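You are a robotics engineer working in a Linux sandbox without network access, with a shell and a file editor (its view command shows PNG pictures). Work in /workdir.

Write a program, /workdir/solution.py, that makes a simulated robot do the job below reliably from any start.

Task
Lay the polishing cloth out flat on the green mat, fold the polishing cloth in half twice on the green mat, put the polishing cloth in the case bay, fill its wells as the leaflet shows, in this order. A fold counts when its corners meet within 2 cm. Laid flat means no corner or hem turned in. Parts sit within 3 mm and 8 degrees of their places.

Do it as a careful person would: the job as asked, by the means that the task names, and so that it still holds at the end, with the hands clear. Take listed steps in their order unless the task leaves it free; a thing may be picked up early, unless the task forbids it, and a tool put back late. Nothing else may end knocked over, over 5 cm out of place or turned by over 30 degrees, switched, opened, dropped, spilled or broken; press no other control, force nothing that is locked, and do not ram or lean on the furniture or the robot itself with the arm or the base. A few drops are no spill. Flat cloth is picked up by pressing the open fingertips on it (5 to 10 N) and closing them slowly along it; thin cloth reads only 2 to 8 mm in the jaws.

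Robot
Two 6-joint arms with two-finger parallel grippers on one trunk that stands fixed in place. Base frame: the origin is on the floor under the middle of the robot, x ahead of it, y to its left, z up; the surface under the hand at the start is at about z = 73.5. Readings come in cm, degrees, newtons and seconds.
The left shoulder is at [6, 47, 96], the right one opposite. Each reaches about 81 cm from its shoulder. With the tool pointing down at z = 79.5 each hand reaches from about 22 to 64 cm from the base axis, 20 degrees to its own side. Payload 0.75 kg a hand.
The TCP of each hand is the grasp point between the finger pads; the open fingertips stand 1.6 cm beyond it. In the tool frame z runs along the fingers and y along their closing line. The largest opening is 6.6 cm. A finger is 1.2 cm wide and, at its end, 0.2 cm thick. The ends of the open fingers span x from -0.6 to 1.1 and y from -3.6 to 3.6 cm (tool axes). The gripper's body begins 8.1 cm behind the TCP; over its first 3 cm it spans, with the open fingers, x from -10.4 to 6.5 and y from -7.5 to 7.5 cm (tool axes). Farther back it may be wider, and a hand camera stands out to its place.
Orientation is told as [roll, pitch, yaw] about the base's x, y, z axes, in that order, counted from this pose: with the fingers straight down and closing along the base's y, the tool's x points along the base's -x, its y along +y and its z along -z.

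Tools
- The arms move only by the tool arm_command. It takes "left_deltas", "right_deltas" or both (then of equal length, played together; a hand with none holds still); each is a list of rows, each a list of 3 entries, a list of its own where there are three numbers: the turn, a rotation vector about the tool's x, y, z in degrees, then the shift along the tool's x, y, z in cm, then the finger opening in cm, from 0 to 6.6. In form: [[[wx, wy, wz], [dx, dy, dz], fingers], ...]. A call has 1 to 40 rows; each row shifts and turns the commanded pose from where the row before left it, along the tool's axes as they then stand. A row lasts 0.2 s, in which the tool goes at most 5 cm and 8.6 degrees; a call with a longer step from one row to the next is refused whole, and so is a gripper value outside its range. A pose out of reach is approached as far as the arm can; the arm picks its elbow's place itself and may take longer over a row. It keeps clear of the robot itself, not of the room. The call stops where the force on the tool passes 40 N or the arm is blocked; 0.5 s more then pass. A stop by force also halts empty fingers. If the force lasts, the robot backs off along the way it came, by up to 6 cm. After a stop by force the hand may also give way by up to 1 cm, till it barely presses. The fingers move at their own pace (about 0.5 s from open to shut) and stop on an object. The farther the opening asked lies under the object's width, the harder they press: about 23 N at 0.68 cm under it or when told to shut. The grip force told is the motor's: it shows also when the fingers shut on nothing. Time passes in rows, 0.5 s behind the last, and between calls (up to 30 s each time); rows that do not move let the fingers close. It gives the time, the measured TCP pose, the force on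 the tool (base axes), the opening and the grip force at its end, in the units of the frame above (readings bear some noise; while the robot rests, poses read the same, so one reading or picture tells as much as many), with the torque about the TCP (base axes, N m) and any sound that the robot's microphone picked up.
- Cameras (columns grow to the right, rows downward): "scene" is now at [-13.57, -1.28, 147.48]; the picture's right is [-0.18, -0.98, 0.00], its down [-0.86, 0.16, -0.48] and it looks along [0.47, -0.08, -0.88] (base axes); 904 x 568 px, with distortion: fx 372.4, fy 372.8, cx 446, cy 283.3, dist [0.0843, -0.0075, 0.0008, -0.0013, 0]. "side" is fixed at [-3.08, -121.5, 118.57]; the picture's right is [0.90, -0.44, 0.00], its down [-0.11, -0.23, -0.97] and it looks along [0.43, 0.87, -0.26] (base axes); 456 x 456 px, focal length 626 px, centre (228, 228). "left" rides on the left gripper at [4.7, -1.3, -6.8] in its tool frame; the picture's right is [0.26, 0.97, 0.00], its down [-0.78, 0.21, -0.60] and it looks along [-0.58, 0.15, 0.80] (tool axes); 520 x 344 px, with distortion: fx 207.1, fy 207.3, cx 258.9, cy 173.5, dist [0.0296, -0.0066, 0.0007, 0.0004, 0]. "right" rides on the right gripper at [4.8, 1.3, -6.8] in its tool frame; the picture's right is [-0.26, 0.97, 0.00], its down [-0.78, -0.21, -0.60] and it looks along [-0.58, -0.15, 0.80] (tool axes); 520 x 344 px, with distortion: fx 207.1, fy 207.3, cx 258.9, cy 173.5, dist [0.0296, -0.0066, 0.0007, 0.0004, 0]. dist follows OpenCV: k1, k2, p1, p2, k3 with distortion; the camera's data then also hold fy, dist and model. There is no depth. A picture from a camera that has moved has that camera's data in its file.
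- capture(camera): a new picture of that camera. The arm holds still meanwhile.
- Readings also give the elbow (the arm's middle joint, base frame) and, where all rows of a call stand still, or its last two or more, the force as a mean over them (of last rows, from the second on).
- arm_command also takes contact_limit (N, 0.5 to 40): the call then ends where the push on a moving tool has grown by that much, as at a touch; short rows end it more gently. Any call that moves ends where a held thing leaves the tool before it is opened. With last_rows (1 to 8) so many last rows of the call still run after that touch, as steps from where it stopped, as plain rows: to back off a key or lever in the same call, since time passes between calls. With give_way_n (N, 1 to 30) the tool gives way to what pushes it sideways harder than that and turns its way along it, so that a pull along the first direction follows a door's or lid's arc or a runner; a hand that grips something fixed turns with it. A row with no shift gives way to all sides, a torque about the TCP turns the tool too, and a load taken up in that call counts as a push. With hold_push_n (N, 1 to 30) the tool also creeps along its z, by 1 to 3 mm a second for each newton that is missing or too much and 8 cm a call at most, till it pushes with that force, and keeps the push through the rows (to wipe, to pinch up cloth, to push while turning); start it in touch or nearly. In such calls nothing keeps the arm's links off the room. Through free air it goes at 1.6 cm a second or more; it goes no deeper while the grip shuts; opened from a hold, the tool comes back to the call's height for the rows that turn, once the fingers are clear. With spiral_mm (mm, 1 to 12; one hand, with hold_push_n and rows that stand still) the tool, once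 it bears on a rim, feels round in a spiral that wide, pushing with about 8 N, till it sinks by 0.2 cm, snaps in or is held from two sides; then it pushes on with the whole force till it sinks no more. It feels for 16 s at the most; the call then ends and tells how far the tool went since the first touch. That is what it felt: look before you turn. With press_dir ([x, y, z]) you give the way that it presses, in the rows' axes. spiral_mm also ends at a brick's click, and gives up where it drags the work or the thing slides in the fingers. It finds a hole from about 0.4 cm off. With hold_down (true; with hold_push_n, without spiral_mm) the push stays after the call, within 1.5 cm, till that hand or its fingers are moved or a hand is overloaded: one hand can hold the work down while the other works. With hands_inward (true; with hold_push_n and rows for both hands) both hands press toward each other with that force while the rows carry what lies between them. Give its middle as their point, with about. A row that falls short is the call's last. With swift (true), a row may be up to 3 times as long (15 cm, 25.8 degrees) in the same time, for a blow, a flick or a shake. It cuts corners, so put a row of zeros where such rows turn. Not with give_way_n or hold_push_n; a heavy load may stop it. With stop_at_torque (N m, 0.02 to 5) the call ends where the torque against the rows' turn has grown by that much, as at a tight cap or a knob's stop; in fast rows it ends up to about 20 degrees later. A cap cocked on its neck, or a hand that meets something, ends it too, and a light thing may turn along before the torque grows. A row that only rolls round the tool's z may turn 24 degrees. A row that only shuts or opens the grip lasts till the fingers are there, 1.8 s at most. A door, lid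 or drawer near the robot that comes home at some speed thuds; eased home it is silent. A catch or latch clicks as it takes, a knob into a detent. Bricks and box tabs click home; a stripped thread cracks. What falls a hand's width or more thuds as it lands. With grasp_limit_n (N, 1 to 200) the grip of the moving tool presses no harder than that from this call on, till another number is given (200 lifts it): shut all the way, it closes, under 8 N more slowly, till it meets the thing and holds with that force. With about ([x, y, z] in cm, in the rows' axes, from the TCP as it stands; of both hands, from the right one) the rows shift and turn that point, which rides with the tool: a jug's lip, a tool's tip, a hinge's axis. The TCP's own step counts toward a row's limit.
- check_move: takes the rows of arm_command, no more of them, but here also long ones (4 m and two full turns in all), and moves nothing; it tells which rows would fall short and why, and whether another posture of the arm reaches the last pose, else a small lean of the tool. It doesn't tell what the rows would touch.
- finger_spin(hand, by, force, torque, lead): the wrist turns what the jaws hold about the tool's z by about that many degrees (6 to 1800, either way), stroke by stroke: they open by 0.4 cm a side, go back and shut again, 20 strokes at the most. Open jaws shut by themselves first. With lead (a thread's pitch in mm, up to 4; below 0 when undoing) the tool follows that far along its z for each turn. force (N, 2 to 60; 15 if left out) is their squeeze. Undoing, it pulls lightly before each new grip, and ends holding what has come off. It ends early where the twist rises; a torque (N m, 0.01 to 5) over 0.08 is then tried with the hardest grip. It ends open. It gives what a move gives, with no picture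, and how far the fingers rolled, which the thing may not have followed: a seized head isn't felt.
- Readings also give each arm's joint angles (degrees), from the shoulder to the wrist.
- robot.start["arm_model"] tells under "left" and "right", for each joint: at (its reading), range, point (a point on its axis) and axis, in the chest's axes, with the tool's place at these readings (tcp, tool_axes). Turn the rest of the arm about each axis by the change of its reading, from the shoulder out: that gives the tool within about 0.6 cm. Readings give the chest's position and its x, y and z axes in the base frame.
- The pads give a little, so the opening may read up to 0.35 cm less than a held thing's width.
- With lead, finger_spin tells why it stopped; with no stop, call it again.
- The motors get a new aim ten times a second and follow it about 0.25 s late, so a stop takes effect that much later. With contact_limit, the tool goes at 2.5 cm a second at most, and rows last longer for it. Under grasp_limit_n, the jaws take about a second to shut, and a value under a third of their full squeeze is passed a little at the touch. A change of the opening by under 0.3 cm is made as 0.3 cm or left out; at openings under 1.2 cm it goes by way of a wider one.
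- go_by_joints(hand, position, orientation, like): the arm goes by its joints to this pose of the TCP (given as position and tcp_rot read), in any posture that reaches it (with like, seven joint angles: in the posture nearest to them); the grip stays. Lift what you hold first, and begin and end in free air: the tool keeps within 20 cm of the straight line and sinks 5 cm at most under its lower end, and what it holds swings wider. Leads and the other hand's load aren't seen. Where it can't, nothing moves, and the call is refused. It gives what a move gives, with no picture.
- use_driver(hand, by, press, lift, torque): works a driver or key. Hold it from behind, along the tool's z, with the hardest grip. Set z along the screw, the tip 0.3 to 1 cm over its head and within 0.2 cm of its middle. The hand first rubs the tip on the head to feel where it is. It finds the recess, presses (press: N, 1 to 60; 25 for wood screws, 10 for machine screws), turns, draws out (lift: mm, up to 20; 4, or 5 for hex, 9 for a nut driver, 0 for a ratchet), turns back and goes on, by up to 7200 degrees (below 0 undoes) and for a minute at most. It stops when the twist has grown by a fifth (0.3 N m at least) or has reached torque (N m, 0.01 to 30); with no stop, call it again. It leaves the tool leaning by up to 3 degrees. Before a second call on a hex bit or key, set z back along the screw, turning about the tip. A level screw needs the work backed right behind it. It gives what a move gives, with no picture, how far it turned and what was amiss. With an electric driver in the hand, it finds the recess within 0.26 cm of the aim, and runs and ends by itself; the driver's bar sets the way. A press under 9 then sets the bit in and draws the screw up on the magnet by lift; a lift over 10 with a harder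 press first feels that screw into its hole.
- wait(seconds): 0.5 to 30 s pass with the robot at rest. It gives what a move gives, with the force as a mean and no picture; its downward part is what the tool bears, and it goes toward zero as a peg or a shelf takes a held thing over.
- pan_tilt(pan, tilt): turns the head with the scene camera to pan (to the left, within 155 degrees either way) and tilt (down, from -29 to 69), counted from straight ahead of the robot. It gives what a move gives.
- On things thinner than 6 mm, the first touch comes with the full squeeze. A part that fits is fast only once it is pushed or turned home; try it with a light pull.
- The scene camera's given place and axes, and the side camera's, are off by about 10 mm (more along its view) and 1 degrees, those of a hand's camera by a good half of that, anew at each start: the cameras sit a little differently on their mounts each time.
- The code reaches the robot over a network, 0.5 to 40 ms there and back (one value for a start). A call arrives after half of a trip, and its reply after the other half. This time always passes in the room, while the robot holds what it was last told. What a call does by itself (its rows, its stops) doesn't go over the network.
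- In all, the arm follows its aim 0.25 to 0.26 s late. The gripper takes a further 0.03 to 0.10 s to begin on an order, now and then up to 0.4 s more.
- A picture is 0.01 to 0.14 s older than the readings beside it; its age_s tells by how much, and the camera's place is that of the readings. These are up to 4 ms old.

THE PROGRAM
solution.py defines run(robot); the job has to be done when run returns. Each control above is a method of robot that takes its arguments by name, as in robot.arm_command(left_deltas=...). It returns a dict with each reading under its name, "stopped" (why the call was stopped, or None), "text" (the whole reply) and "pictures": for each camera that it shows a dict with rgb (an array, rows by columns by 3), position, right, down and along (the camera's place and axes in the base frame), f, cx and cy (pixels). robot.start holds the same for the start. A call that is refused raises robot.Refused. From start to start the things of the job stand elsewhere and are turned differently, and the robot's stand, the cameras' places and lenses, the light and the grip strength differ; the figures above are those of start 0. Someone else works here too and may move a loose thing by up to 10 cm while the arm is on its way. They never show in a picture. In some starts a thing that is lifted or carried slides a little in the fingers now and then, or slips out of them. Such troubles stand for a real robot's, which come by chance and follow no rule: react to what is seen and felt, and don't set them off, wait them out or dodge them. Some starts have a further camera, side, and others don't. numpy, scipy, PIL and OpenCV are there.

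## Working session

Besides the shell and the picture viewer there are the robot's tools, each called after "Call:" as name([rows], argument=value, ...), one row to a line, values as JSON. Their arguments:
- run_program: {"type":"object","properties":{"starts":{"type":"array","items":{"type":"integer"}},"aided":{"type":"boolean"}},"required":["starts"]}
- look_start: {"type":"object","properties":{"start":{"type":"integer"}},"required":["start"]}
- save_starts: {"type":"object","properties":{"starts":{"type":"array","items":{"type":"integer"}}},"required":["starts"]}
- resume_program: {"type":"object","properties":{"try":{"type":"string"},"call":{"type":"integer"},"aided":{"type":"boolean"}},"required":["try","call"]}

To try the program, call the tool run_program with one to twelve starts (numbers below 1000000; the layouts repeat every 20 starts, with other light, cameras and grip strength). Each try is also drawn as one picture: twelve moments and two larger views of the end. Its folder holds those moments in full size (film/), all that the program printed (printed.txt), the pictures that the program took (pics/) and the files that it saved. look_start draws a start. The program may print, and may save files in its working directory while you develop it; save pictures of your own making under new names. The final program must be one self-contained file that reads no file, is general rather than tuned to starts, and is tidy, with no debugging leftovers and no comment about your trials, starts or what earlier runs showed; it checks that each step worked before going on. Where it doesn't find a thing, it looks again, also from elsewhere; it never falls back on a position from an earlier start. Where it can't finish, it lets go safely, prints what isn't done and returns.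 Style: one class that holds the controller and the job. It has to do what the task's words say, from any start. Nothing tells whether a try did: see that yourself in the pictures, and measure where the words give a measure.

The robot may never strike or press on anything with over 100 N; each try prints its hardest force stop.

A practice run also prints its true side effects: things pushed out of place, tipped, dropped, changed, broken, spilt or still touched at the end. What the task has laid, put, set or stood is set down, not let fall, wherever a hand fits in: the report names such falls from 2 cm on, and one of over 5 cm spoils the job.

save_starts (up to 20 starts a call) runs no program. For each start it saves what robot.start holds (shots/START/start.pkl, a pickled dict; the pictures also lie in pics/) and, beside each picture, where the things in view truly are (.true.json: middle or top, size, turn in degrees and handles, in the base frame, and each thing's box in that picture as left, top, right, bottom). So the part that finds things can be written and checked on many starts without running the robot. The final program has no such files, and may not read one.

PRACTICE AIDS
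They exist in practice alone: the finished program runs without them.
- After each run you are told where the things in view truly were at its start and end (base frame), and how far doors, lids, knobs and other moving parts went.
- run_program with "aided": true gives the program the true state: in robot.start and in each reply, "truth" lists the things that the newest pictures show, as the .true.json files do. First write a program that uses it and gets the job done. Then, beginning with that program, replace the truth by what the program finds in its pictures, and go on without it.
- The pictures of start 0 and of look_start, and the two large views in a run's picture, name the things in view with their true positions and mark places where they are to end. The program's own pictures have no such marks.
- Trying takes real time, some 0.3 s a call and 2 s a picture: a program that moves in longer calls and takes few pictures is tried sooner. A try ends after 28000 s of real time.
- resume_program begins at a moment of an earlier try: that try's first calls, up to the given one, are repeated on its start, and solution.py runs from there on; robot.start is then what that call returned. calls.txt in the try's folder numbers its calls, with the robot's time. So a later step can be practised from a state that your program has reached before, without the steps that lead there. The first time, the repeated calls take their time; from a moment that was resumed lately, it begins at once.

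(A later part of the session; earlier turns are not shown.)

```bash
cd /workdir && cat src/10_arms.py src/40_cloth_hand.py
```

```text
    # ------------------------------------------------------------------ arms

    def read_tcp(self, hand):
        angles = self.reading[hand + "_tcp_rot"]
        axes = Rotation.from_euler("xyz", angles, degrees=True).as_matrix() @ TOOL_DOWN
        return np.array(self.reading[hand + "_position"], float), axes

    def arm_plane(self, hand, point, axes):
        """The turn into the arm's upright plane, and a key for how near two postures are."""
        wrist = point - HAND * axes[:, 2]
        return turn(UP * heading(wrist - self.shoulder[hand])), np.r_[point, wrist]

    def arm_error(self, hand, point, axes):
        """Shift and turn from a read pose to the true one, smoothed over all sightings but the last."""
        if not self.arm_errors[hand]:
            return np.zeros(3), np.eye(3)
        plane, key = self.arm_plane(hand, point, axes)
        keys, errors = (np.array(column) for column in zip(*self.arm_errors[hand][-40:]))

        def likeness(a):
            return 4 + np.exp(-(norm(a - keys) / 45) ** 2) + 0.05 * np.exp(-(norm(a - keys) / 20) ** 2)

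        noise = np.diag([0.1] * (len(keys) - 1) + [0.001])
        error = likeness(key) @ np.linalg.solve(likeness(keys[:, None]) + noise, errors)
        return plane @ error[:3], turn(plane @ error[3:])

    def note_arm_error(self, hand, read, true):
        plane, key = self.arm_plane(hand, *read)
        error = np.r_[plane.T @ (true[0] - read[0]), plane.T @ rotvec(true[1] @ read[1].T)]
        self.arm_errors[hand].append((key, error))

    def true_pose(self, hand, point, axes):
        shift, rotation = self.arm_error(hand, point, axes)
        return point + shift, rotation @ axes

    def tcp_for(self, hand, point, axes):
        read = point, axes
        for _ in range(3):
            shift, rotation = self.arm_error(hand, *read)
            read = point - shift, rotation.T @ axes
        return read[0] - read[1] @ TIP, read[1]

    def pose(self, hand):
        """Where the fingertips are."""
        point, axes = self.read_tcp(hand)
        return self.true_pose(hand, point + axes @ TIP, axes)

    def aim(self, hand):
        """Where the fingertips are told to be."""
        point, axes = self.command[hand]
        return self.true_pose(hand, point + axes @ TIP, axes)

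    def reaches(self, hand, point, axes, margin=2.4):
        """Whether the arm gets there, margin within its limits and with the gripper's body over the table."""
        if max(point[2], MAT_Z) + (BODY_CORNERS @ axes[2]).min() < MAT_Z + 0.3:
            return False
        shift, rotation = self.arm_error(hand, point, axes)
        point, axes = point - shift, rotation.T @ axes
        wrist = point - axes @ TIP - HAND * axes[:, 2] - self.shoulder[hand]
        span, out = norm(wrist), norm(wrist[:2])
        if not 16 < span < UPPER_ARM + FOREARM - margin or (point[0] < TRUNK_X and point[2] < TABLE_Z + 9):
            return False
        rise = np.arctan2(out, wrist[2]) - np.arccos((UPPER_ARM ** 2 + span ** 2 - FOREARM ** 2)
                                                     / (2 * UPPER_ARM * span))
        elbow = UPPER_ARM * (toward(heading(wrist)) * np.sin(rise) + UP * np.cos(rise))
        forearm = unit(wrist - elbow)
        bent_down = np.cross(forearm, axes[:, 2]) @ toward(heading(wrist) + 90)
        return np.degrees(rise) < 81.3 - margin and bent_down > 0.3 and forearm @ axes[:, 2] > -0.5

    @staticmethod
    def gripper_boxes(opening):
        fingers = np.array([[[-half, opening / 2, top], [half, opening / 2 + thick, top + 1.65]]
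                            for half, thick, top in ((1.1, 0.9, -1.65), (1.6, 1.6, -3.3), (2.1, 2.3, -4.95), (2.6, 3, -6.6))])
        return np.concatenate([BODY, fingers])

    def off_gripper(self, points, pose, opening):
        """How far each of the points is from a gripper in this pose."""
        boxes, local = self.gripper_boxes(opening), (points - pose[0]) @ pose[1]
        local[:, 1] = np.abs(local[:, 1])
        return norm(np.maximum(np.maximum(boxes[:, :1] - local, local - boxes[:, 1:]), 0)).min(0)

    def clearance(self, point, axes, opening=OPEN, ignore=()):
        """How far the gripper stays from the parts and, unless it works on one of them (ignore), the case."""
        balls = [np.r_[foot + axis * z, radius] for name, (foot, axis) in self.places.items() if name not in ignore
                 for low, high, radius, _ in PARTS[name]["bands"] for z in np.linspace(low + radius / 3, high - radius / 3, 3)]
        if self.case is not None and not ignore:
            rim = [(x, y) for x in np.arange(-9, 9.1, 1.2) for y in (-13, -10.5, -8, -5.6, 14)]
            rim += [(x, y) for x in (-9.8, 9.8) for y in np.arange(-5, 13, 1.2)]
            balls += [np.r_[self.in_case(x, y, CASE_Z - 0.8), 1] for x, y in rim]
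        if not balls:
            return np.inf
        balls = np.array(balls)
        return (self.off_gripper(balls[:, :3], (point, axes), opening) - balls[:, 3]).min()

    def hands_apart(self, left, right):
        """How far the two grippers stay from each other in these poses."""
        shares = np.stack(np.meshgrid(*[np.linspace(0, 1, 5)] * 3), -1).reshape(-1, 1, 3)
        points = (BODY[:, 0] + shares * (BODY[:, 1] - BODY[:, 0])).reshape(-1, 3)
        return min(self.off_gripper(a[0] + points @ a[1].T, b, 4).min() for a, b in ((left, right), (right, left)))

    def bearing(self, hand, point):
        return heading(point - self.shoulder[hand])

    def leaning(self, hand, point, yaw=None, wish=0):
        """Tool axes with this yaw that lean away from the shoulder as near to the wish as the reach allows; or None.

        High over the table they lean a little more, since a stretched arm reads its friction as a great force.
        """
        out = self.bearing(hand, point)

        def axes(lean):
            return turn(toward(out - 90) * lean) @ tool_axes(out if yaw is None else yaw)

        for lean in np.r_[np.arange(wish, 85, 2), np.arange(wish - 2, -1, -2)]:
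            if self.reaches(hand, point, axes(lean)):
                for _ in range(int(np.clip(point[2] - MAT_Z - 4, 0, 5))):
                    lean += 2 * (not self.reaches(hand, point, axes(lean), 5) and self.reaches(hand, point, axes(lean + 2)))
                return axes(lean)
        return None

    @staticmethod
    def rows_between(start, end, step):
        """Rows that lead the hands together from start to end; each is {hand: (TCP point, axes, opening)}."""
        turns = {h: rotvec(start[h][1].T @ end[h][1]) for h in end}
        count = max(max(norm(end[h][0] - start[h][0]) / step, norm(turns[h]) / 8.3) for h in end)
        count = max(1, int(np.ceil(count)))
        return [{h: (start[h][0] + (end[h][0] - start[h][0]) * f, start[h][1] @ turn(turns[h] * f), end[h][2]) for h in end}
                for f in np.arange(1, count + 1) / count]

    def present_row(self, hands):
        return {h: self.command[h] + (self.opening[h],) for h in hands}

    def route(self, ways, step=4.0):
        """Rows through the waypoints; each is {hand: (point, axes, opening)}, with None for no change."""
        rows = [self.present_row([h for way in ways for h in way])]
        for way in ways:
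            goal = dict(rows[-1])
            for h, (point, axes, opening) in way.items():
                pose = goal[h][:2] if point is None else self.tcp_for(h, point, axes)
                goal[h] = pose + (goal[h][2] if opening is None else opening,)
            rows += self.rows_between(rows[-1], goal, step)
        return rows[1:]

    def holds(self, hand):
        return self.opening[hand] == 0 and self.reading[hand + "_opening"] > 0.015

    def play(self, rows, **options):
        """Send the rows; False if the robot stopped on the way.

        It also stops for its own friction, and where fingertips leave cloth that they only pressed on;
        then the rows are taken up again.
        """
        holding, false_stops = list(filter(self.holds, HANDS)), 0
        while rows:
            passed = [self.present_row(rows[0])] + rows[:40]
            deltas = {h + "_deltas": [[rotvec(a[h][1].T @ b[h][1]).tolist(), (a[h][1].T @ (b[h][0] - a[h][0])).tolist(),
                                       float(b[h][2])] for a, b in zip(passed, passed[1:])] for h in rows[0]}
            lags = {h: self.command[h][0] - self.read_tcp(h)[0] for h in rows[0]}
            self.reading = self.robot.arm_command(**deltas, **options)
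            stop = self.reading["stopped"] or "".join(line for line in self.reading["text"].splitlines() if "short by" in line)
            found = re.search(r"row (\d+)", stop)
            last = min(int(found.group(1)) if found else 40, len(passed) - 1)
            for h, (point, axes, self.opening[h]) in passed[last].items():
                self.command[h] = (point, axes)
            if "now the measured one" in stop:
                self.command = {h: self.read_tcp(h) for h in HANDS}
            elif stop:
                for h in lags:
                    self.place_command(h, [row[h] for row in passed[:last + 1]], h + " hand out of reach" in stop, lags[h])
            rows = rows[last:]
            if stop:
                false_stops += 1
                harmless = "left the tool" in stop or ("passed its limit" in stop and self.way_is_free(passed[last]))
                if not harmless or false_stops > 6 or not all(map(self.holds, holding)):
                    return False
                rows = self.rows_between(self.present_row(lags), passed[last], 1.2) + rows
        return True

    def way_is_free(self, row):
        """Whether the hands touch nothing, with this row leading through the air or up from the table."""
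        poses = {h: self.pose(h) for h in HANDS}
        rises = {h: row[h][0][2] - self.read_tcp(h)[0][2] for h in row}
        return (not self.held and self.hands_apart(*poses.values()) > 1
                and all((rise > 0.5 or poses[h][0][2] + min(rise, 0) > MAT_Z + 4)
                        and self.clearance(*poses[h], self.opening[h]) > 0.5 for h, rise in rises.items()))

    def place_command(self, hand, passed, short, lag):
        """After a stop the command lies on the rows' line, as far as the tool got, unless the arm fell short."""
        point, axes = self.read_tcp(hand)
        best = np.inf
        for a, b in zip(passed, passed[1:]):
            for f in np.linspace(0, 1, 11):
                pose = (a[0] + (b[0] - a[0]) * f, a[1] @ turn(rotvec(a[1].T @ b[1]) * f))
                miss = norm(pose[0] - point) + 0.05 * norm(rotvec(pose[1].T @ axes))
                if miss < best:
                    best, self.command[hand] = miss, pose
        if best > 2.5 or short:
            self.command[hand] = (point + lag, axes)

    def move(self, hand, point, axes=None, opening=None, step=4.0, rest=0, **options):
        axes = self.aim(hand)[1] if axes is None else axes
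        ways = [{hand: (point, axes, opening)}] + [{hand: (None, None, None)}] * rest
        return self.play(self.route(ways, step), **options)

    def steer(self, goals, **options):
        """One step to {hand: (point, axes)} that also makes up for how far the hand trails."""
        way = {}
        for h, (point, axes) in goals.items():
            (at, turned), (aim, aimed) = self.pose(h), self.aim(h)
            lag, twist = aim - at, rotvec(aimed @ turned.T)
            way[h] = (point + lag / max(1, norm(lag) / 2.5), turn(twist / max(1, norm(twist) / 7)) @ axes, None)
        return self.play(self.route([way], 1.5), **options)

    def station(self, hand, point=None, axes=None):
        """A pose, by default the present aim, as (point, yaw, least lean) with the yaw as the wrist counts it."""
        if point is None:
            point, axes = self.aim(hand)
        out = self.bearing(hand, point)
        return point, out + wrap(yaw_of(axes) - out), lean_of(axes)

    def ways_along(self, stations, step=4.6):
        """Waypoints through a list of {hand: station} that lean as the reach needs; None if out of reach."""
        ways = []
        for start, end in zip(stations, stations[1:]):
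            count = int(max(max(norm(end[h][0] - start[h][0]) / step, abs(end[h][1] - start[h][1]) / 24) for h in end)) + 1
            for f in np.arange(1, count + 1) / count:
                ways.append({})
                for h in end:
                    point, yaw, least = (u + (v - u) * f for u, v in zip(start[h], end[h]))
                    ways[-1][h] = (point, self.leaning(h, point, yaw, least), None)
                    if ways[-1][h][1] is None:
                        return None
        return ways

    def room_along(self, stations):
        """The least clearance on the way through these stations; far below zero if they are out of reach."""
        ways = self.ways_along(stations[:1] + stations)
        return -99 if ways is None else min(self.clearance(*way[h][:2], 3) for way in ways for h in way)

    def carry(self, stations, step=2.5, **options):
        """Take the hands together from where they are through a list of {hand: station}."""
        ways = self.ways_along([{h: self.station(h) for h in stations[0]}] + stations, step)
        return ways is not None and self.play(self.route(ways, 4.95), **options)

    def approach(self, poses, opening):
        """Go over everything on the table to {hand: (point, axes)}."""
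        start = {h: self.station(h) for h in poses}
        end = {h: self.station(h, *poses[h]) for h in poses}
        stations = [start]
        if any(norm((end[h][0] - start[h][0])[:2]) > 6 or abs(end[h][1] - start[h][1]) > 30 for h in poses):
            stations += [{h: (at_height(p, max(p[2], TRAVEL_Z)), yaw, lean) for h, (p, yaw, lean) in place.items()}
                         for place in (start, end)]
        ways = (self.ways_along(stations) or []) + [{h: poses[h] + (None,) for h in poses}]
        ways = [{h: way[h][:2] + (opening,) for h in way} for way in ways]
        return self.play(self.route(ways + [{h: (None, None, None) for h in poses}], 4.8))

    def grip(self, openings, **options):
        """Work the fingers through {hand: openings} with the arms still."""
        count = max(len(o) for o in openings.values())
        return self.play([{h: self.command[h] + (o[min(i, len(o) - 1)],) for h, o in openings.items()}
                          for i in range(count)], **options)

    def parking(self, hand):
        return self.shoulder[hand] + vec(18, 0, 8), tool_axes(-10 * SIDE[hand])

    def park(self, *hands):
        """Raise the hands, then draw them back beside the shoulders."""
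        hands, opening = hands or HANDS, None if self.held else OPEN
        if "left" in hands and self.hands_apart(*map(self.pose, HANDS)) < 5:
            self.move("left", self.aim("left")[0] + vec(0, 12, 3))
        if not self.approach({h: self.parking(h) for h in hands}, opening):
            for h in 2 * hands:
                point = self.pose(h)[0]
                self.move(h, point + UP * 2 - toward(self.bearing(h, point)) * 6 * (point[2] > TABLE_Z + 1.5))
                self.approach({h: self.parking(h)}, opening)
        for h in hands:
            if norm(self.pose(h)[0] - self.aim(h)[0]) > 2:
                self.command[h] = self.read_tcp(h)
                self.approach({h: self.parking(h)}, opening)

    # ----------------------------------------------------- handling the cloth

    def surface(self, point):
        if np.abs((point - self.bay()) @ self.case_axes)[:2].max() < 10:
            return FLOOR_Z
        return MAT_Z if np.abs((point - self.mat) @ self.mat_axes)[:2].max() < MAT / 2 else TABLE_Z

    def corner_options(self, hand, corner, inset, skew=0, tilts=(0,), margin=2.4):
        """The ways to pinch a corner with level fingertips, best across its middle line: a list of (cost, spot).

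        Each of the tilts is a lean beyond what the reach needs.
        """
        point = corner["tip"] + toward(corner["yaw"]) * inset
        point = at_height(point, self.surface(point))
        x, y, _ = (corner["tip"] - self.mat) @ self.mat_axes
        if x < 0.7 - TABLE_EDGE or y > TABLE_END - 0.7:
            return []
        out, options = self.bearing(hand, point), []
        for change in range(-180, 180, 10):
            yaw = corner["yaw"] + skew + change
            if abs(wrap(yaw - out)) > 130:
                continue
            way = np.sign(np.cos(np.radians(yaw - out)))
            leans = range(0, 39 if way > 0 else 31, 2)
            least = next((lean for lean in leans if self.reaches(hand, point - UP * 1.2, tool_axes(yaw, lean * way), margin)), 99)
            for lean in filter(leans.__contains__, np.add(tilts, least)):
                axes = tool_axes(yaw, lean * way)
                if min(self.clearance(point, axes, opening) for opening in (1, OPEN)) > 0.8:
                    options.append((lean / 2 + abs(wrap(change, 180)) + abs(wrap(yaw - out)) / 20, (point, axes)))
        return sorted(options, key=lambda option: option[0])

    def corner_spot(self, hand, corner, inset, skew=0):
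        """The best of those ways as (point, axes), or None."""
        return next((spot for _, spot in self.corner_options(hand, corner, inset, skew)), None)

    def pressing_step(self, hand, point):
        """How far the command sinks for a few newtons more; the arm is softer farther out."""
        return np.clip(0.45 * (norm((point - self.shoulder[hand])[:2]) / 50) ** 2, 0.18, 0.45)

    def press(self, points, force, rise=9):
        """Sink the fingertips from just over {hand: point} till the force has risen and reads force, friction included."""
        free = {h: self.reading[h + "_ft_force"][2] for h in points}
        steps = {h: self.pressing_step(h, points[h]) for h in points}
        sunk = dict.fromkeys(points, 0)
        while steps:
            before, way = {h: self.pose(h)[0] - points[h] for h in steps}, {}
            for h, off in before.items():
                step = steps[h] * (1.6 if off[2] > 0.9 and self.reading[h + "_ft_force"][2] - free[h] < 5 else 1)
                sunk[h] += step
                way[h] = (self.aim(h)[0] - UP * step - at_height(off, 0) * 0.6 * (off[2] > 0.6), self.aim(h)[1], None)
            self.play(self.route([way]))
            for h, off in before.items():
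                read, height = self.reading[h + "_ft_force"][2], self.pose(h)[0][2] - points[h][2]
                stalled = off[2] - height < steps[h] / 2
                if read > max(force, free[h] + rise * (1 + 0.55 * (not stalled) + 0.8 * (height > 0.55))) or sunk[h] > 3.2:
                    del steps[h]

    def touch_down(self, spots, force=11):
        """Bring the fingertips down on {hand: (point, axes)} and press them on."""
        sinking, free = dict(spots), None
        for height in (3.2, 2.4, 1.8, 1.3):
            self.steer({h: (point + UP * height, axes) for h, (point, axes) in sinking.items()})
            free = free or {h: self.reading[h + "_ft_force"][2] for h in spots}
            sinking = {h: spot for h, spot in sinking.items() if self.reading[h + "_ft_force"][2] - free[h] < 16}
            if not sinking:
                return
        self.press({h: point for h, (point, _) in sinking.items()}, force)

    def slide(self, goals):
        """Slide the pressing fingertips over the table to {hand: point}."""
        starts = {h: (self.pose(h)[0], *self.aim(h)) for h in goals}
        ways = {h: at_height(goals[h] - starts[h][0], 0) for h in goals}
        log = []
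        for _ in range(30):
            rests = {h: at_height(goals[h] - self.pose(h)[0], 0) for h in goals}
            rests = {h: rest for h, rest in rests.items() if rest @ unit(ways[h]) > 0.15}
            log.append("/".join("%.1f,%.0f" % (norm(rest), self.reading[h + "_ft_force"][2]) for h, rest in rests.items()))
            if not rests:
                break
            most = max(map(norm, rests.values()))
            share, way = np.clip(0.7, 0.3 / most, 3 / most), {}
            for h, rest in rests.items():
                start, aimed, axes = starts[h]
                gone = at_height(self.pose(h)[0] - start, 0)
                drift = gone - unit(ways[h]) * (gone @ unit(ways[h]))
                point = at_height(self.aim(h)[0] + rest * share - drift * 0.5, self.pose(h)[0][2] + aimed[2] - start[2])
                way[h] = (point, axes, None)
            if not self.play(self.route([way], 1)):
                break
        self.trace("slid " + " ".join(log), goals)

    def lift_off(self, *hands):
        """Take the sideways push off the pressing fingertips, then lift them."""
        ends = {h: (self.pose(h)[0], *self.aim(h)) for h in hands}
        self.play(self.route([{h: (at_height(end, aimed[2]), axes, None) for h, (end, aimed, axes) in ends.items()},
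                              {h: (end + UP * 3.5, axes, None) for h, (end, _, axes) in ends.items()}], 0.9))

    def peek(self, tag):
        pass

    def holds_all(self):
        return all(map(self.holds, HANDS))

    def correct_touch(self, spots, tolerance):
        """Set pressing fingertips down anew where they have missed {hand: (point, axes)}."""
        for _ in range(2):
            misses = {h: at_height(spots[h][0] - self.pose(h)[0], 0) for h in spots}
            aims = {h: self.aim(h) for h in spots if norm(misses[h]) > tolerance}
            self.trace("miss %s" % [m[:2].round(2) for m in misses.values()], [])
            if not aims:
                return
            self.play(self.route([{h: (point + misses[h] * share + UP * lift, axes, None) for h, (point, axes) in aims.items()}
                                  for share, lift in ((0, 2.6), (1, 2.6), (1, 0))], 0.7))

    def pinch(self, spots, force, tolerance=0.6):
        """Press the open fingers on {hand: (point, axes)}, shut them and lift a little; True if all hold."""
        self.touch_down(spots, force)
        self.correct_touch(spots, tolerance)
        light = {h: point for h, (point, _) in spots.items() if self.reading[h + "_ft_force"][2] < force - 1}
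        self.press(light, force, 0)
        self.trace("down off %s" % [(self.pose(h)[0] - spots[h][0]).round(2) for h in spots], spots)
        self.peek("down")
        if any(norm(self.pose(h)[0] - spots[h][0]) > 3.5 for h in spots):
            self.lift_off(*spots)
            return False
        eased = {h: (self.aim(h)[0] + UP * 0.6 * self.pressing_step(h, spots[h][0]), self.aim(h)[1], 0) for h in spots}
        if not self.play(self.route([eased, eased])):
            self.press({h: point for h, (point, _) in spots.items()}, force)
            self.grip({h: [0, 0] for h in spots})
        self.play(self.route([{h: (point + UP * 2.6, axes, 0) for h, (point, axes) in spots.items()}], 0.8))
        self.grip({h: [0] for h in spots})
        self.trace("pinch", spots)
        self.peek("up")
        return all(map(self.holds, spots))

    def corner_spots(self, corners, inset, skew=0):
        """Spots for pinching {hand: corner} with the grippers clear of each other, or None."""
        spots = {h: self.corner_spot(h, corner, inset, skew) for h, corner in corners.items()}
        if None in spots.values():
            return None
        return spots if self.hands_apart(*(spots.get(h, self.pose(h)) for h in HANDS)) > 2 else None

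    def take_corners(self, told, inset=INSET):
        """Pinch {hand: corner} and lift them a little; False if one cannot be had.

        Close to its tip a pinch takes all layers of a corner, farther in only the top one. A hand's camera can
        mistake a raised fold for the corner, so every other try goes by the place told where the two differ much.
        """
        self.tried = self.tried[-6:] + [c["tip"] for c in told.values()]
        doubts, corners = {h: self.own_doubt(told[h]) for h in told}, told
        for more, skew, wary in ((0, 0, False), (0.3, 0, True), (0.5, 40, False), (0.8, -40, True)):
            spots = self.corner_spots(corners, inset + more, skew)
            if spots is None:
                return False
            self.approach({h: (point + UP * 4.5, axes) for h, (point, axes) in spots.items()}, OPEN)
            corners = {h: self.corner_from_hand(h, told[h]) for h in corners}
            if None in corners.values():
                return False
            corners = {h: told[h] if wary and norm(c["tip"] - told[h]["tip"]) > 1.8 else c for h, c in corners.items()}
            spots = self.corner_spots(corners, inset + more, skew) or spots
            for h in spots:
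                self.grip_turn[h] = yaw_of(spots[h][1]) - corners[h]["yaw"]
                self.grip_doubt[h] = min(self.own_doubt(corners[h]), doubts[h])
            self.approach({h: (point + UP * 4, axes) for h, (point, axes) in spots.items()}, 4.6 + 2 * more)
            if self.pinch(spots, 12.5):
                return True
            corners = {h: corners[h] for h in corners if not self.holds(h)}
        return False

    def held_station(self, hand, point, inward, least=0):
        """The station at which the held corner's middle line points inward, as far as the wrist turns."""
        yaw, out = self.station(hand)[1], self.bearing(hand, point)
        return point, np.clip(yaw + wrap(inward + self.grip_turn[hand] - yaw), out - 140, out + 140), least

    def let_go(self, *hands, opening=5.5, away=0):
        """Open the fingers, shift them by away and lift them off the cloth."""
        self.let_go_at = [(self.pose(h)[0], self.grip_doubt[h]) for h in hands if self.holds(h)]
        self.grip({h: np.minimum([2, 4, 5.5, 5.5], opening) for h in hands})
        aims = {h: self.aim(h) for h in hands}
        self.play(self.route([{h: (point + away + UP * z, axes, None) for h, (point, axes) in aims.items()}
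                              for z in (0, 5.5)], 1.7))

    def put_down(self):
        """Lower whatever the hands still hold of the cloth onto the mat, and let go."""
        holding = list(filter(self.holds, HANDS))
        if any(p[2] > MAT_Z + 6 or p[0] < self.mat[0] - TABLE_EDGE + 2 for p, _ in map(self.pose, holding)):
            holding = holding[:1]
            self.grip({OTHER[holding[0]]: [3, OPEN, OPEN]})
            self.park(OTHER[holding[0]])
            self.drag(holding[0], True)
        if holding:
            self.play(self.route([{h: (at_height(self.aim(h)[0], MAT_Z + 0.5), self.aim(h)[1], None) for h in holding}], 1.5))
            self.let_go(*holding)

    def hand_gap(self):
        return norm(self.pose("left")[0] - self.pose("right")[0])

    def draw_taut(self, stations_at, span, most, lag):
        """Part the hands till the cloth between them holds them back by lag; gives the span that it allows."""
        while span < most and self.carry([stations_at(span)], 1) and span - self.hand_gap() < lag and self.holds_all():
            span += 0.7 if span - self.hand_gap() > lag - 0.7 or 26 < span < 33 else 1.3
        return self.hand_gap() - 0.3

    def trace(self, tag, hands):
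        pass
```

```bash
cd /workdir && cat src/30_cloth_sight.py && cat tmp/exp_d.py && cat dev.py && ls runs | tail -14
```

```text
    # ------------------------------------------------------ seeing the cloth

    def behind_fingers(self, camera):
        """The pixels of a hand's picture that its fingers cover."""
        point, axes = self.pose_behind(camera)
        gap = self.reading[camera["name"] + "_opening"] / 2
        shape = np.array([[x, gap + y, z] for xs, ys, z in (((-0.6, 0.6), (-0.1, 0.3), 0.1), ((-2.4, 1.7), (0, 2.4), -5))
                          for x in xs for y in ys])
        covered = np.zeros(camera["rgb"].shape[:2], np.uint8)
        for side in (1, -1):
            pixels = self.project(camera, point + (shape * vec(1, side, 1)) @ axes.T)
            cv2.fillConvexPoly(covered, cv2.convexHull(np.clip(pixels, -999, 1999).astype(np.int32)), 1)
        return covered

    def cloth_outline(self, camera, centre=None, z=MAT_Z + 0.1):
        """The cloth's outline from above, anticlockwise in steps of 0.2, and which of it is in plain view.

        With a centre, only the part near it. None if no cloth shows.
        """
        if centre is None:
            cell, (x, y) = 0.125, np.meshgrid(np.arange(-30, 32, 0.125), np.arange(-24, 52, 0.125))
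        else:
            middle = (centre - self.mat) @ self.mat_axes
            cell, (x, y) = 0.06, np.meshgrid(*(middle[i] + np.arange(-11, 11, 0.06) for i in (0, 1)))
        ground = np.stack([x, y, np.full_like(x, z - MAT_Z)], -1) @ self.mat_axes.T + self.mat
        pixels = self.project(camera, ground)
        rgb = cv2.GaussianBlur(self.sample(camera["rgb"], pixels), (0, 0), 1)
        plain = 1 - (self.behind_fingers(camera) if camera["name"] in HANDS else 0 * camera["rgb"][..., 0])
        plain = (self.sample(plain.astype(np.float32), pixels) > 0.99).astype(np.uint8)
        red, blue = self.chroma(rgb)
        over_mat = np.maximum(abs(x), abs(y)) < MAT / 2 - 0.6
        mask = np.where(over_mat, (red > 0.06) & (rgb[..., 0] > 35), (red > 0.29) & (red - blue > 0.62)) & plain
        mask = cv2.morphologyEx(mask, cv2.MORPH_CLOSE, np.ones((5, 5), np.uint8))
        outlines = cv2.findContours(mask, cv2.RETR_EXTERNAL, cv2.CHAIN_APPROX_NONE)[0]
        outline = max(outlines, key=cv2.contourArea, default=None)
        if outline is None or cv2.contourArea(outline) * cell ** 2 < (60 if centre is None else 6):
            return None
        if cv2.contourArea(outline, oriented=True) < 0:
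            outline = outline[::-1]
        cells = outline[:, 0, 1], outline[:, 0, 0]
        plain = cv2.erode(plain, np.ones((7, 7), np.uint8), borderValue=0)[cells]
        points = sum(np.roll(ground[cells], shift, 0) for shift in (-2, -1, 0, 1, 2)) / 5
        length = np.r_[0, np.cumsum(norm(np.roll(points, -1, 0) - points))]
        stations = np.arange(0, length[-1], 0.2)
        points = np.stack([np.interp(stations, length[:-1], points[:, i]) for i in range(3)], -1)
        return points, np.interp(stations, length[:-1], plain) > 0.9

    @staticmethod
    def corners_of(outline):
        """The outline's corners: tip, inward heading, angle, blunt (tip to outline) and both straight runs."""
        points, plain = outline
        ahead, behind = (unit(np.roll(points, shift, 0) - points) for shift in (-12, 12))
        sharp = np.where(np.cross(ahead, behind)[:, 2] > 0, (ahead * behind).sum(1), -1)
        peaks = sharp >= np.max([np.roll(sharp, shift) for shift in range(-10, 11)], 0)
        corners = []
        for i in np.flatnonzero(peaks & (sharp > -0.75) & plain):
            lines = []
            for way in (1, -1):
                run = (i + way * np.arange(4, 160)) % len(points)
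                near = points[run[:15]][plain[run[:15]]]
                if len(near) < 7:
                    break
                along = np.linalg.svd(near - near.mean(0))[2][0]
                along = along * np.sign(along @ (near[-1] - near[0]))
                off = np.abs(np.cross(along, points[run] - near.mean(0))[:, 2])
                bent = np.flatnonzero(off > 0.25 + 0.016 * np.arange(len(run)))
                lines.append((near.mean(0), along, 0.2 * (4 + (bent[0] if len(bent) else len(run)))))
            if len(lines) < 2 or lines[0][1] @ lines[1][1] < -0.95:
                continue
            (a, u, run_ahead), (b, v, run_behind) = lines
            tip = a + u * np.cross(b - a, v)[2] / np.cross(u, v)[2] if u @ v < 0.95 else points[i] - u
            blunt = norm(points - tip).min()
            corners.append({"tip": tip if blunt < 0.8 else points[i], "yaw": heading(u + v), "blunt": blunt,
                            "angle": np.degrees(np.arccos(u @ v)), "runs": (run_ahead, run_behind)})
        return corners

    @staticmethod
    def corner_doubt(corner):
        """How unlike a true corner of the cloth this is; under 1 it is a good one."""
        return (abs(corner["angle"] - 88) / 25 + max(0, corner["blunt"] - 0.3) / 0.4
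                + max(0, 6 - min(corner["runs"])) / 4 + max(0, 12 - max(corner["runs"])) / 20)

    def sight_of(self, outline):
        """The cloth's outline, its corners (the best first), its area and its enclosing box."""
        flat = outline[0][:, :2].astype(np.float32)
        box = cv2.minAreaRect(flat)
        return {"outline": outline[0], "corners": sorted(self.corners_of(outline), key=self.corner_doubt),
                "area": cv2.contourArea(flat), "sides": sorted(box[1]),
                "box": np.array([at_height(p, MAT_Z) for p in cv2.boxPoints(box)])}

    def see_cloth(self):
        """The sight of the cloth round the mat or else in the bay; None if it does not show."""
        for camera in self.scene_views():
            outline = self.cloth_outline(camera) or self.cloth_outline(camera, self.bay(), FLOOR_Z + 0.6)
            sight = outline and self.sight_of(outline)
            if sight and sight["area"] > 60:
                return sight
        return None

    def layer_step(self, camera, outline, way):
        """How plainly the hem of an upper layer shows, in percent, inside the edge that faces the heading way."""
        inside = np.zeros(camera["rgb"].shape[:2], np.float32)
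        cv2.fillPoly(inside, [self.project(camera, outline).round().astype(np.int32)], 1)
        middle, steps = outline.mean(0), []
        band = grid(3.5, 9, 0.1).reshape(-1, 71, 3) + vec(((outline - middle) @ toward(way)).max() - 2.5, 0, 0)
        for slant in range(-12, 13, 4):
            pixels = self.project(camera, middle + band @ turn(UP * (way + slant)).T)
            light = np.log(self.sample(camera["rgb"], pixels) @ vec(1, 0.5, 0) + 5)
            shown = cv2.erode(1.0 * (self.sample(inside, pixels) > 0.99), np.ones((9, 9)))
            fine, broad = (cv2.GaussianBlur(light * shown, (0, 0), width, sigmaY=1)
                           / (cv2.GaussianBlur(shown, (0, 0), width, sigmaY=1) + 1e-6) for width in (0.8, 2.5))
            steps.append(np.abs(cv2.blur((fine - broad) * shown, (1, 50))).max())
        return 100 * max(steps)

    def box_corner(self, sight, way):
        """The cloth's corner that lies farthest along the heading way; its doubt is high if it is amiss."""
        ideal = max(sight["box"], key=lambda p: p @ toward(way))
        corner = min(sight["corners"], key=lambda c: norm(c["tip"] - ideal), default=None)
        if corner is None or norm(corner["tip"] - ideal) > 4:
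            return {"tip": ideal, "yaw": way + 180, "blunt": 4, "angle": 90, "runs": (0, 0)}
        return corner

    def overhang(self, sight):
        return np.abs((sight["outline"] - self.mat) @ self.mat_axes)[:, :2].max() - MAT / 2

    def corner_from_hand(self, hand, corner, z=MAT_Z + 0.1):
        """The same corner as the hand's camera shows it, or None if the cloth's edge is not there."""
        outline = self.cloth_outline(self.look_placed(hand), corner["tip"], z)
        if outline is None:
            return None

        def unlike(other):
            return norm(other["tip"] - corner["tip"]) / 3 + abs(wrap(other["yaw"] - corner["yaw"])) / 60

        best = min(self.corners_of(outline), key=unlike, default=None)
        if best and unlike(best) < 1.3:
            return best
        near = outline[0][outline[1] & (norm(outline[0] - corner["tip"]) < 3.5)]
        return dict(corner, tip=near[(near @ toward(corner["yaw"])).argmin()]) if len(near) else None
import sys; sys.path.insert(0,'/workdir')
from dev import *
from dev import print
import traceback
class Timeout(Exception): pass
class X(Dev):
    LIMIT=720
    across=0
    def see_cloth(s):
        if s.robot.clock>s.LIMIT: raise Timeout()
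        s.sight=super().see_cloth(); return s.sight
    def is_flat(s,sight,lenience=0):
        r=super().is_flat(sight,lenience)
        if r: report(s,'flat@%.0f'%s.robot.clock,sight)
        return r
    def trace(s,tag,hands):
        super().trace(tag,hands)
        if tag.startswith('hang '): s.span=tag.split()[1]
        if tag=='pinch': s.ops='/'.join('%.2f'%s.reading[h+'_opening'] for h in hands)
    def draw_out(s,sight): print('R draw'); return super().draw_out(sight)
    def open_strip(s,sight): print('R unfold-strip'); return super().open_strip(sight)
    def open_square(s,sight): s.ops='-'; super().open_square(sight); print('R unfold-square',s.ops,'@%.0f'%s.robot.clock)
    def lay_out(s,c,way): s.span='-'; r=super().lay_out(c,way); print('R',('AB'[int(r>0)] if r else 'AB'[int(way>0)]+'-fail')+'@%.0f%s/%s'%(s.robot.clock,'(b)' if r and r!=way else '',s.span)); return r
    def spread_sides(s,sight): print('R spread'); return super().spread_sides(sight)
    def pull_corners(s,sight): print('R pull'); return super().pull_corners(sight)
    def attempt(s,step,*a):
        res=[]; s.ops='-'; n=step.__name__; limit,s.LIMIT=s.LIMIT,1e9 if n!='fold_once' else s.LIMIT
        r=super().attempt(lambda *x:res.append(step(*x)),*a); s.LIMIT=limit; c=s.corners()
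        sp='' if c is None or n=='fold_once' or r is None or r['area']>330 else 'SP %.2f'%norm(c[:,None]-c[None]).max()
        print('R',n,res[0],s.ops,r and 'a%.0f %s'%(r['area'],np.round(r['sides'],1)),sp,'@%.0f #%d'%(s.robot.clock,s.k-1))
        if c is None or r is None: return r
        if n=='fold_once': c=c[np.argsort(c[:,1])]; print('fold1 gaps',norm(c[0]-c[1]).round(1),norm(c[2]-c[3]).round(1))
        if n=='fold_again' and res[0]: d=(c-c.mean(0))@turn(UP*s.across); print('square along',d[:,0].round(1),'out',d[:,1].round(1))
        return r
    def corners_meet(s):
        r=super().corners_meet(); save_pic(s,s.last_camera,'bay%02d'%s.k); print('R MEET',r); return r
    def release_part(s):
        super().release_part(); cam=s.look('right')
        pickle.dump((s.name,dict(cam,rgb=np.clip(cam['rgb'],0,255).astype(np.uint8)),{k:v for k,v in s.__dict__.items() if k not in('robot','last_camera','sight','scene_cam') and not callable(v)},s.robot.truth),open(f'rel_{len(glob.glob("rel_*.pkl")):02d}.pkl','wb'))
    def fill_well(s,name):
        s.name=name; s.LIMIT=1e9; t=s.robot.clock; r=super().fill_well(name); s.park(); cam=s.snap(name)
        ts=[t for t in s.robot.truth or [] if t['name']==(name if 'filter' not in name else 'colour filter')]
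        tt=min(ts,key=lambda t:norm((np.array(t['centre'])+s.offset()-s.seat(name))[:2])) if ts else None
        print('R part',name,r,'%.0fs'%(s.robot.clock-t),'true foot',tt and (tt['foot_top_z'][0],tt['tilt']))
        return r
class Y(X):
    def corners_meet(s): return super().corners_meet() and START%2==1 and s.robot.clock<420
def run(robot):
    s=Dev(robot); s.__class__=Y
    try: s.work()
    except Timeout: print('R timeout')
    except Exception: print(traceback.format_exc())
    finally: s.held=None; s.look_away()
import glob,sys,time,pickle
_src=''.join(open(f).read() for f in sorted(glob.glob('/workdir/src/[0-9]*.py')))
exec(compile(_src,'/workdir/tmp/all.py','exec'))
try: open('/workdir/tmp/all.py','w').write(_src)
except OSError: pass
np.set_printoptions(precision=2,suppress=True,linewidth=200)
def rpy(R): return Rotation.from_matrix(R@TOOL_DOWN).as_euler('xyz',degrees=True)
import builtins
def print(*a,**k):
    with open('log.txt','a') as f: builtins.print(*a,**k,file=f)
class Spy:
    """Robot wrapper that keeps the truth and prints stops."""
    def __init__(s,robot):
        s.r=robot; s.start=robot.start; s.Refused=robot.Refused; s.truth=robot.start.get('truth'); s.n=0; s.clock=0
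    def __getattr__(s,name):
        def call(**kw):
            r=getattr(s.r,name)(**kw); s.n+=1; s.clock=r.get('clock',s.clock)
            if name=='capture' and 'truth' in r: s.truth=r['truth']
            if r.get('stopped'): print(f'  [{s.n}] STOP',r['stopped'][:160])
            if name=='arm_command':
                for l in r['text'].split('\n'):
                    if not l.startswith(('left_','right_','clock','chest','head','left joints allow','right joints allow','truth','stops so far')) and not r.get('stopped') and l.strip(): print(f'  [{s.n}] TEXT',l[:250])
            return r
        return call
class Dev(Job):
    def __init__(s,robot):
        super().__init__(Spy(robot)); s.k=0
    def thing(s,name):
        for t in s.robot.truth or []:
            if t['name']==name: return t
    def show(s,h,tag=''):
        r=s.reading; p,R=s.pose(h); a,B=s.aim(h)
        print(f"[{s.robot.n}] {tag} t={r['clock']} {h} aim {a} {rpy(B).round()} off {p-a} F {r[h+'_ft_force']} op {r[h+'_opening']} gf {r[h+'_grip_force']}")
    def offset(s):
        t=s.thing('green mat'); return s.mat-np.array(t['top']) if t else np.zeros(3)
    def corners(s):
        t=s.thing('polishing cloth'); return t and np.array(t['own_corners'])+s.offset()
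    def topview(s,cam,x0=-26,x1=24,y0=-44,y1=46,res=0.125,z=73.8):
        X=np.stack(np.meshgrid(np.arange(x1,x0,-res)+s.mat[0],np.arange(y1,y0,-res)+s.mat[1],[z],indexing='ij'),-1)[:,:,0]
        im=np.clip(s.sample(cam['rgb'],s.project(cam,X)),0,255).astype(np.uint8)[...,::-1].copy()
        return im,lambda p:(int((s.mat[1]+y1-p[1])/res),int((s.mat[0]+x1-p[0])/res))
    def snap(s,tag,cam=None,marks=()):
        cam=cam or s.look('scene'); im,px=s.topview(cam); c=s.corners(); t=s.thing('polishing cloth')
        if c is not None:
            for i,p in enumerate(c): cv2.circle(im,px(p),2,(255,0,0),-1); cv2.putText(im,str(i),px(p),0,.5,(255,255,255))
            print(f'[{s.robot.n}] SNAP {s.k} {tag} t={s.robot.clock}',(c-s.mat).round(1).tolist(),'top',t['top_z'],'open',t['lies_open'])
        for p,d in marks: cv2.circle(im,px(p),5,(0,255,255) if d<1.2 else (0,0,255),1)
        cv2.putText(im,f'{s.k} {tag}',(3,16),0,.6,(0,255,255),2); cv2.imwrite(f'top_{s.k:02d}.png',im)
        pickle.dump((tag,dict(cam,rgb=np.clip(cam['rgb'],0,255).astype(np.uint8)),s.mat,s.mat_axes,c,t),open(f'snap_{s.k:02d}.pkl','wb')); s.k+=1
        pickle.dump(({k:v for k,v in s.__dict__.items() if k not in('robot','scene_cam','last_camera') and not callable(v)},s.robot.n,s.robot.truth),open(f'state_{s.k-1:02d}.pkl','wb'))
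        return cam
    @classmethod
    def restore(cls,robot,folder,k):
        s=cls.__new__(cls); d,n,t=pickle.load(open(f'/workdir/runs/{folder}/state_{k:02d}.pkl','rb')); s.__dict__.update(dict(dict(places={},seated=[],case=None,case_axes=np.eye(3),held=None,lean=0,lowest_at=None,true_corner=False),**d)); s.robot=Spy(robot); s.robot.n=n; s.robot.truth=t
        for h in HANDS:
            if norm(s.pose(h)[0]-s.aim(h)[0])>3: s.command[h]=s.read_tcp(h)
        return s
    def setup(s):
        s.park(); assert s.calibrate_head()
        for h in HANDS: assert s.calibrate_arm(h); print(h,s.mount[h][0]-s.told_mount[h][0],[e for _,e in s.arm_errors[h]])
        print('mat',s.mat,rotvec(s.mat_axes),'offset',s.offset(),'head',s.head_error,s.gains)
    def side(s,tag):
        try: cv2.imwrite(f'side_{tag}.png',np.asarray(s.robot.capture(camera='side')['pictures']['side']['rgb'])[...,::-1])
        except Exception as e: pass
    def trace(s,tag,hands):
        r=s.reading
        print(f"[{s.robot.n}] {tag} t={r['clock']}",*[f"| {h[0]} at {(s.pose(h)[0]-s.mat).round(1)} lag {(s.aim(h)[0]-s.pose(h)[0]).round(1)} yaw {yaw_of(s.pose(h)[1]):.0f} lean {np.degrees(np.arccos(-s.pose(h)[1][2,2])):.0f} F {r[h+'_ft_force']} op {r[h+'_opening']} gf {r[h+'_grip_force']}" for h in hands])
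        if tag in ('hang',): s.side(f'{s.robot.n:03d}')
    def scene_views(s):
        for cam in super().scene_views():
            s.scene_cam=cam; yield cam
    def see_cloth(s):
        r=super().see_cloth(); cam=s.scene_cam
        s.snap('see',cam,[(k['tip'],s.corner_doubt(k)) for k in r['corners']] if r else ())
        if r: print('    area %.0f sides %.1f %.1f over %.1f'%(r['area'],*r['sides'],s.overhang(r)),*[f"| {(k['tip']-s.mat)[:2].round(1)} y{k['yaw']:.0f} a{k['angle']:.0f} b{k['blunt']:.1f} r{k['runs'][0]:.0f},{k['runs'][1]:.0f} d{s.corner_doubt(k):.1f}" for k in r['corners'][:4]])
        return r
    def shot(s,h,tag,centre=None,half=55,zoom=3):
        """Upright close-up from a hand's camera, saved as cu_NN.png."""
        cam=s.look(h); c=s.project(cam,s.pose(h)[0] if centre is None else centre)
        im=cv2.getRectSubPix(np.clip(255*(cam['rgb']/255)**0.7,0,255).astype(np.uint8),(2*half,2*half),tuple(np.clip(c,0,519).astype(float)))[::-1,::-1,::-1]
        im=cv2.resize(im,(250,250),interpolation=cv2.INTER_CUBIC); cv2.putText(im,tag,(3,14),0,.45,(0,255,255))
        cv2.imwrite(f'cu_{len(glob.glob("cu_*.png")):02d}.png',im)
    def look_away(s):
        s.park(); s.robot.pan_tilt(pan=150,tilt=-20)
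def variant():
    import os
    n=len(glob.glob('/workdir/tmp/var_*')); open(f'/workdir/tmp/var_{n}','w').close(); return n
def near(cs,p): return min(cs,key=lambda k:norm((k['tip']-p)[:2]))
def view(s,name,tag,centre,half=14):
    """Crop of half cm round a point from any camera, saved as a close-up."""
    cam=s.camera_of(s.robot.capture(camera=name)['pictures'][name]) if name=='side' else s.look(name)
    c=s.project(cam,centre); n=int(cam['lens'][0,0]*half/((centre-cam['at'])@cam['axes'][:,2]))
    im=cv2.getRectSubPix(np.clip(255*(cam['rgb']/255)**0.8,0,255).astype(np.uint8),(2*n,2*n),tuple(c.astype(float)))[...,::-1]
    if name in HANDS: im=im[::-1,::-1]
    im=cv2.resize(im,(250,250),interpolation=cv2.INTER_CUBIC); cv2.putText(im,tag,(3,14),0,.45,(0,255,255))
    cv2.imwrite(f'cu_{len(glob.glob("cu_*.png")):02d}.png',im)
def spread(s):
    c=s.corners(); print('SPREAD 3d %.2f 2d %.2f'%(norm(c[:,None]-c[None]).max(),norm((c[:,None]-c[None])[...,:2]).max()))
def truth(s):
    s.robot.capture(camera='scene'); return s.corners()
def save_pic(s,cam,tag):
    pickle.dump((dict(cam,rgb=np.clip(cam['rgb'],0,255).astype(np.uint8)),s.mat,s.mat_axes,s.corners(),s.reading[cam['name']+'_opening'] if cam['name'] in HANDS else 0),open(f'pic_{tag}.pkl','wb'))
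def _debug(s,name,tag):
    cam=s.last_camera; im=np.clip(255*(cam['rgb']/255)**0.8,0,255).astype(np.uint8)[...,::-1].copy(); im=cv2.resize(im,None,fx=2,fy=2,interpolation=cv2.INTER_CUBIC)
    dot=lambda P,c:[cv2.circle(im,tuple((q*2+.5).round().astype(int).tolist()),0,c,-1) for q in np.clip(s.project(cam,P),-9,999)]
    for e in s.case_edges(cam): dot(e[0],(0,255,255))
    p,R=s.pose_behind(cam); f,a=p+R@s.held[0],R@s.held[1]; ring=np.array([turn(a*t)@unit(np.cross(a,vec(1,0,0))) for t in range(0,360,10)])
    for z,r,_ in PARTS[name].get("rings",((0,1.2,0),(8.8,.2,0))): dot(f+a*z+ring*r,(255,0,255))
    im=im[::-1,::-1][190:,330:730].copy(); cv2.putText(im,name+' '+tag,(3,14),0,.5,(0,255,255)); cv2.imwrite(f'cu_{len(glob.glob("cu_*.png")):02d}.png',im)
    pickle.dump((name,tag,dict(cam,rgb=np.clip(cam['rgb'],0,255).astype(np.uint8)),{k:v for k,v in s.__dict__.items() if k not in('robot','last_camera','scene_cam') and not callable(v)}),open(f'dbg_{len(glob.glob("dbg_*.pkl")):02d}.pkl','wb'))
Dev.debug=_debug
def parts_truth(s):
    s.robot.capture(camera='scene'); c=s.thing('optics care case')
    print('case',c and (c['centre'],c['yaw']),*[(t['name'][:7],(np.array(t['centre'])-(c['centre'] if c else 0))[:2].round(1).tolist(),t['foot_top_z'][0],t['tilt']) for t in s.robot.truth if t['name'] in ('lens spray','dust blower','swab tube','dusting brush','grease pot','colour filter')])
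def jac(s,h):
    m=s.robot.start['arm_model'][h]; q=np.array(s.reading[h+'_joint angles'])-m['at']; R=np.eye(3); t=np.zeros(3); cols=[]; p=s.read_tcp(h)[0]-s.robot.start['chest position']
    for i in range(7):
        a=R@np.array(m['axis'][i],float); o=R@np.array(m['point'][i],float)+t
        if i!=2: cols.append(np.r_[np.cross(a,p-o)*np.pi/180,a])
        D=turn(a*q[i]); R=D@R; t=D@(t-o)+o
    return np.array(cols).T
_play=Job.play
def play(s,rows,**o):
    r=_play(s,rows,**o)
    if getattr(s,'jlog',None) is not None:
        h='right'; p,R=s.read_tcp(h); c,C=s.command[h]; J=jac(s,h)
        s.jlog.append((s.robot.n,np.array(s.reading[h+'_joint angles'])[[0,1,3,4,5,6]],np.linalg.solve(J,np.r_[c-p,rotvec(C@R.T)]),J,p,R,s.reading[h+'_ft_force']))
    return r
Dev.play=play
import os
START=int(os.getcwd().split('start')[-1]) if 'start' in os.getcwd() else int(os.environ.get('START',0))
def report(s,tag,sight):
    c=s.corners(); c=c[np.argsort([heading(p-c.mean(0))%360 for p in c])]
    print('R',tag,'a%.0f'%sight['area'],'lnrf',norm(np.roll(c,-1,0)-c).round(1),'diag',norm(c[:2]-c[2:]).round(1),'z',(c[:,2]-MAT_Z).round(1),'top %.1f'%(s.thing('polishing cloth')['top_z']-MAT_Z),'over %.1f'%s.overhang(sight),'#%d'%(s.k-1))
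def hems(s,tag=''):
    c=s.corners(); c=c[np.argsort([wrap(heading(p-c.mean(0))+45) for p in c])]
    print('HEMS',tag,'near right far left',norm(np.roll(c,-1,0)-c).round(1),'z',(c[:,2]-MAT_Z).round(1),'x',(c[:,0]-s.mat[0]).round(1))
def strip_report(s,sight):
    c=s.corners(); c=c[np.argsort(c[:,1])]; out=[]
    for pair in (c[2:],c[:2]):
        lo,hi=pair[np.argsort(pair[:,2])]; out.append((hi-lo).round(1))
    print('R fold1 top-lower left',out[0],'right',out[1],'hem',(c.mean(0)-s.mat).round(1),'sides',np.round(sight['sides'],1),'#%d'%(s.k-1))
def square_report(s,across):
    c=s.corners(); d=(c-c.mean(0))@turn(UP*across)
    print('R square along',d[:,0].round(1),'out',d[:,1].round(1),'z',(c[:,2]-MAT_Z).round(1),'SPREAD %.2f'%norm(c[:,None]-c[None]).max(),'#%d'%(s.k-1))
113_start758
113_start759
114_start760
114_start762
114_start764
114_start766
114_start767
114_start770
114_start771
114_start773
114_start776
114_start777
114_start778
114_start779
```

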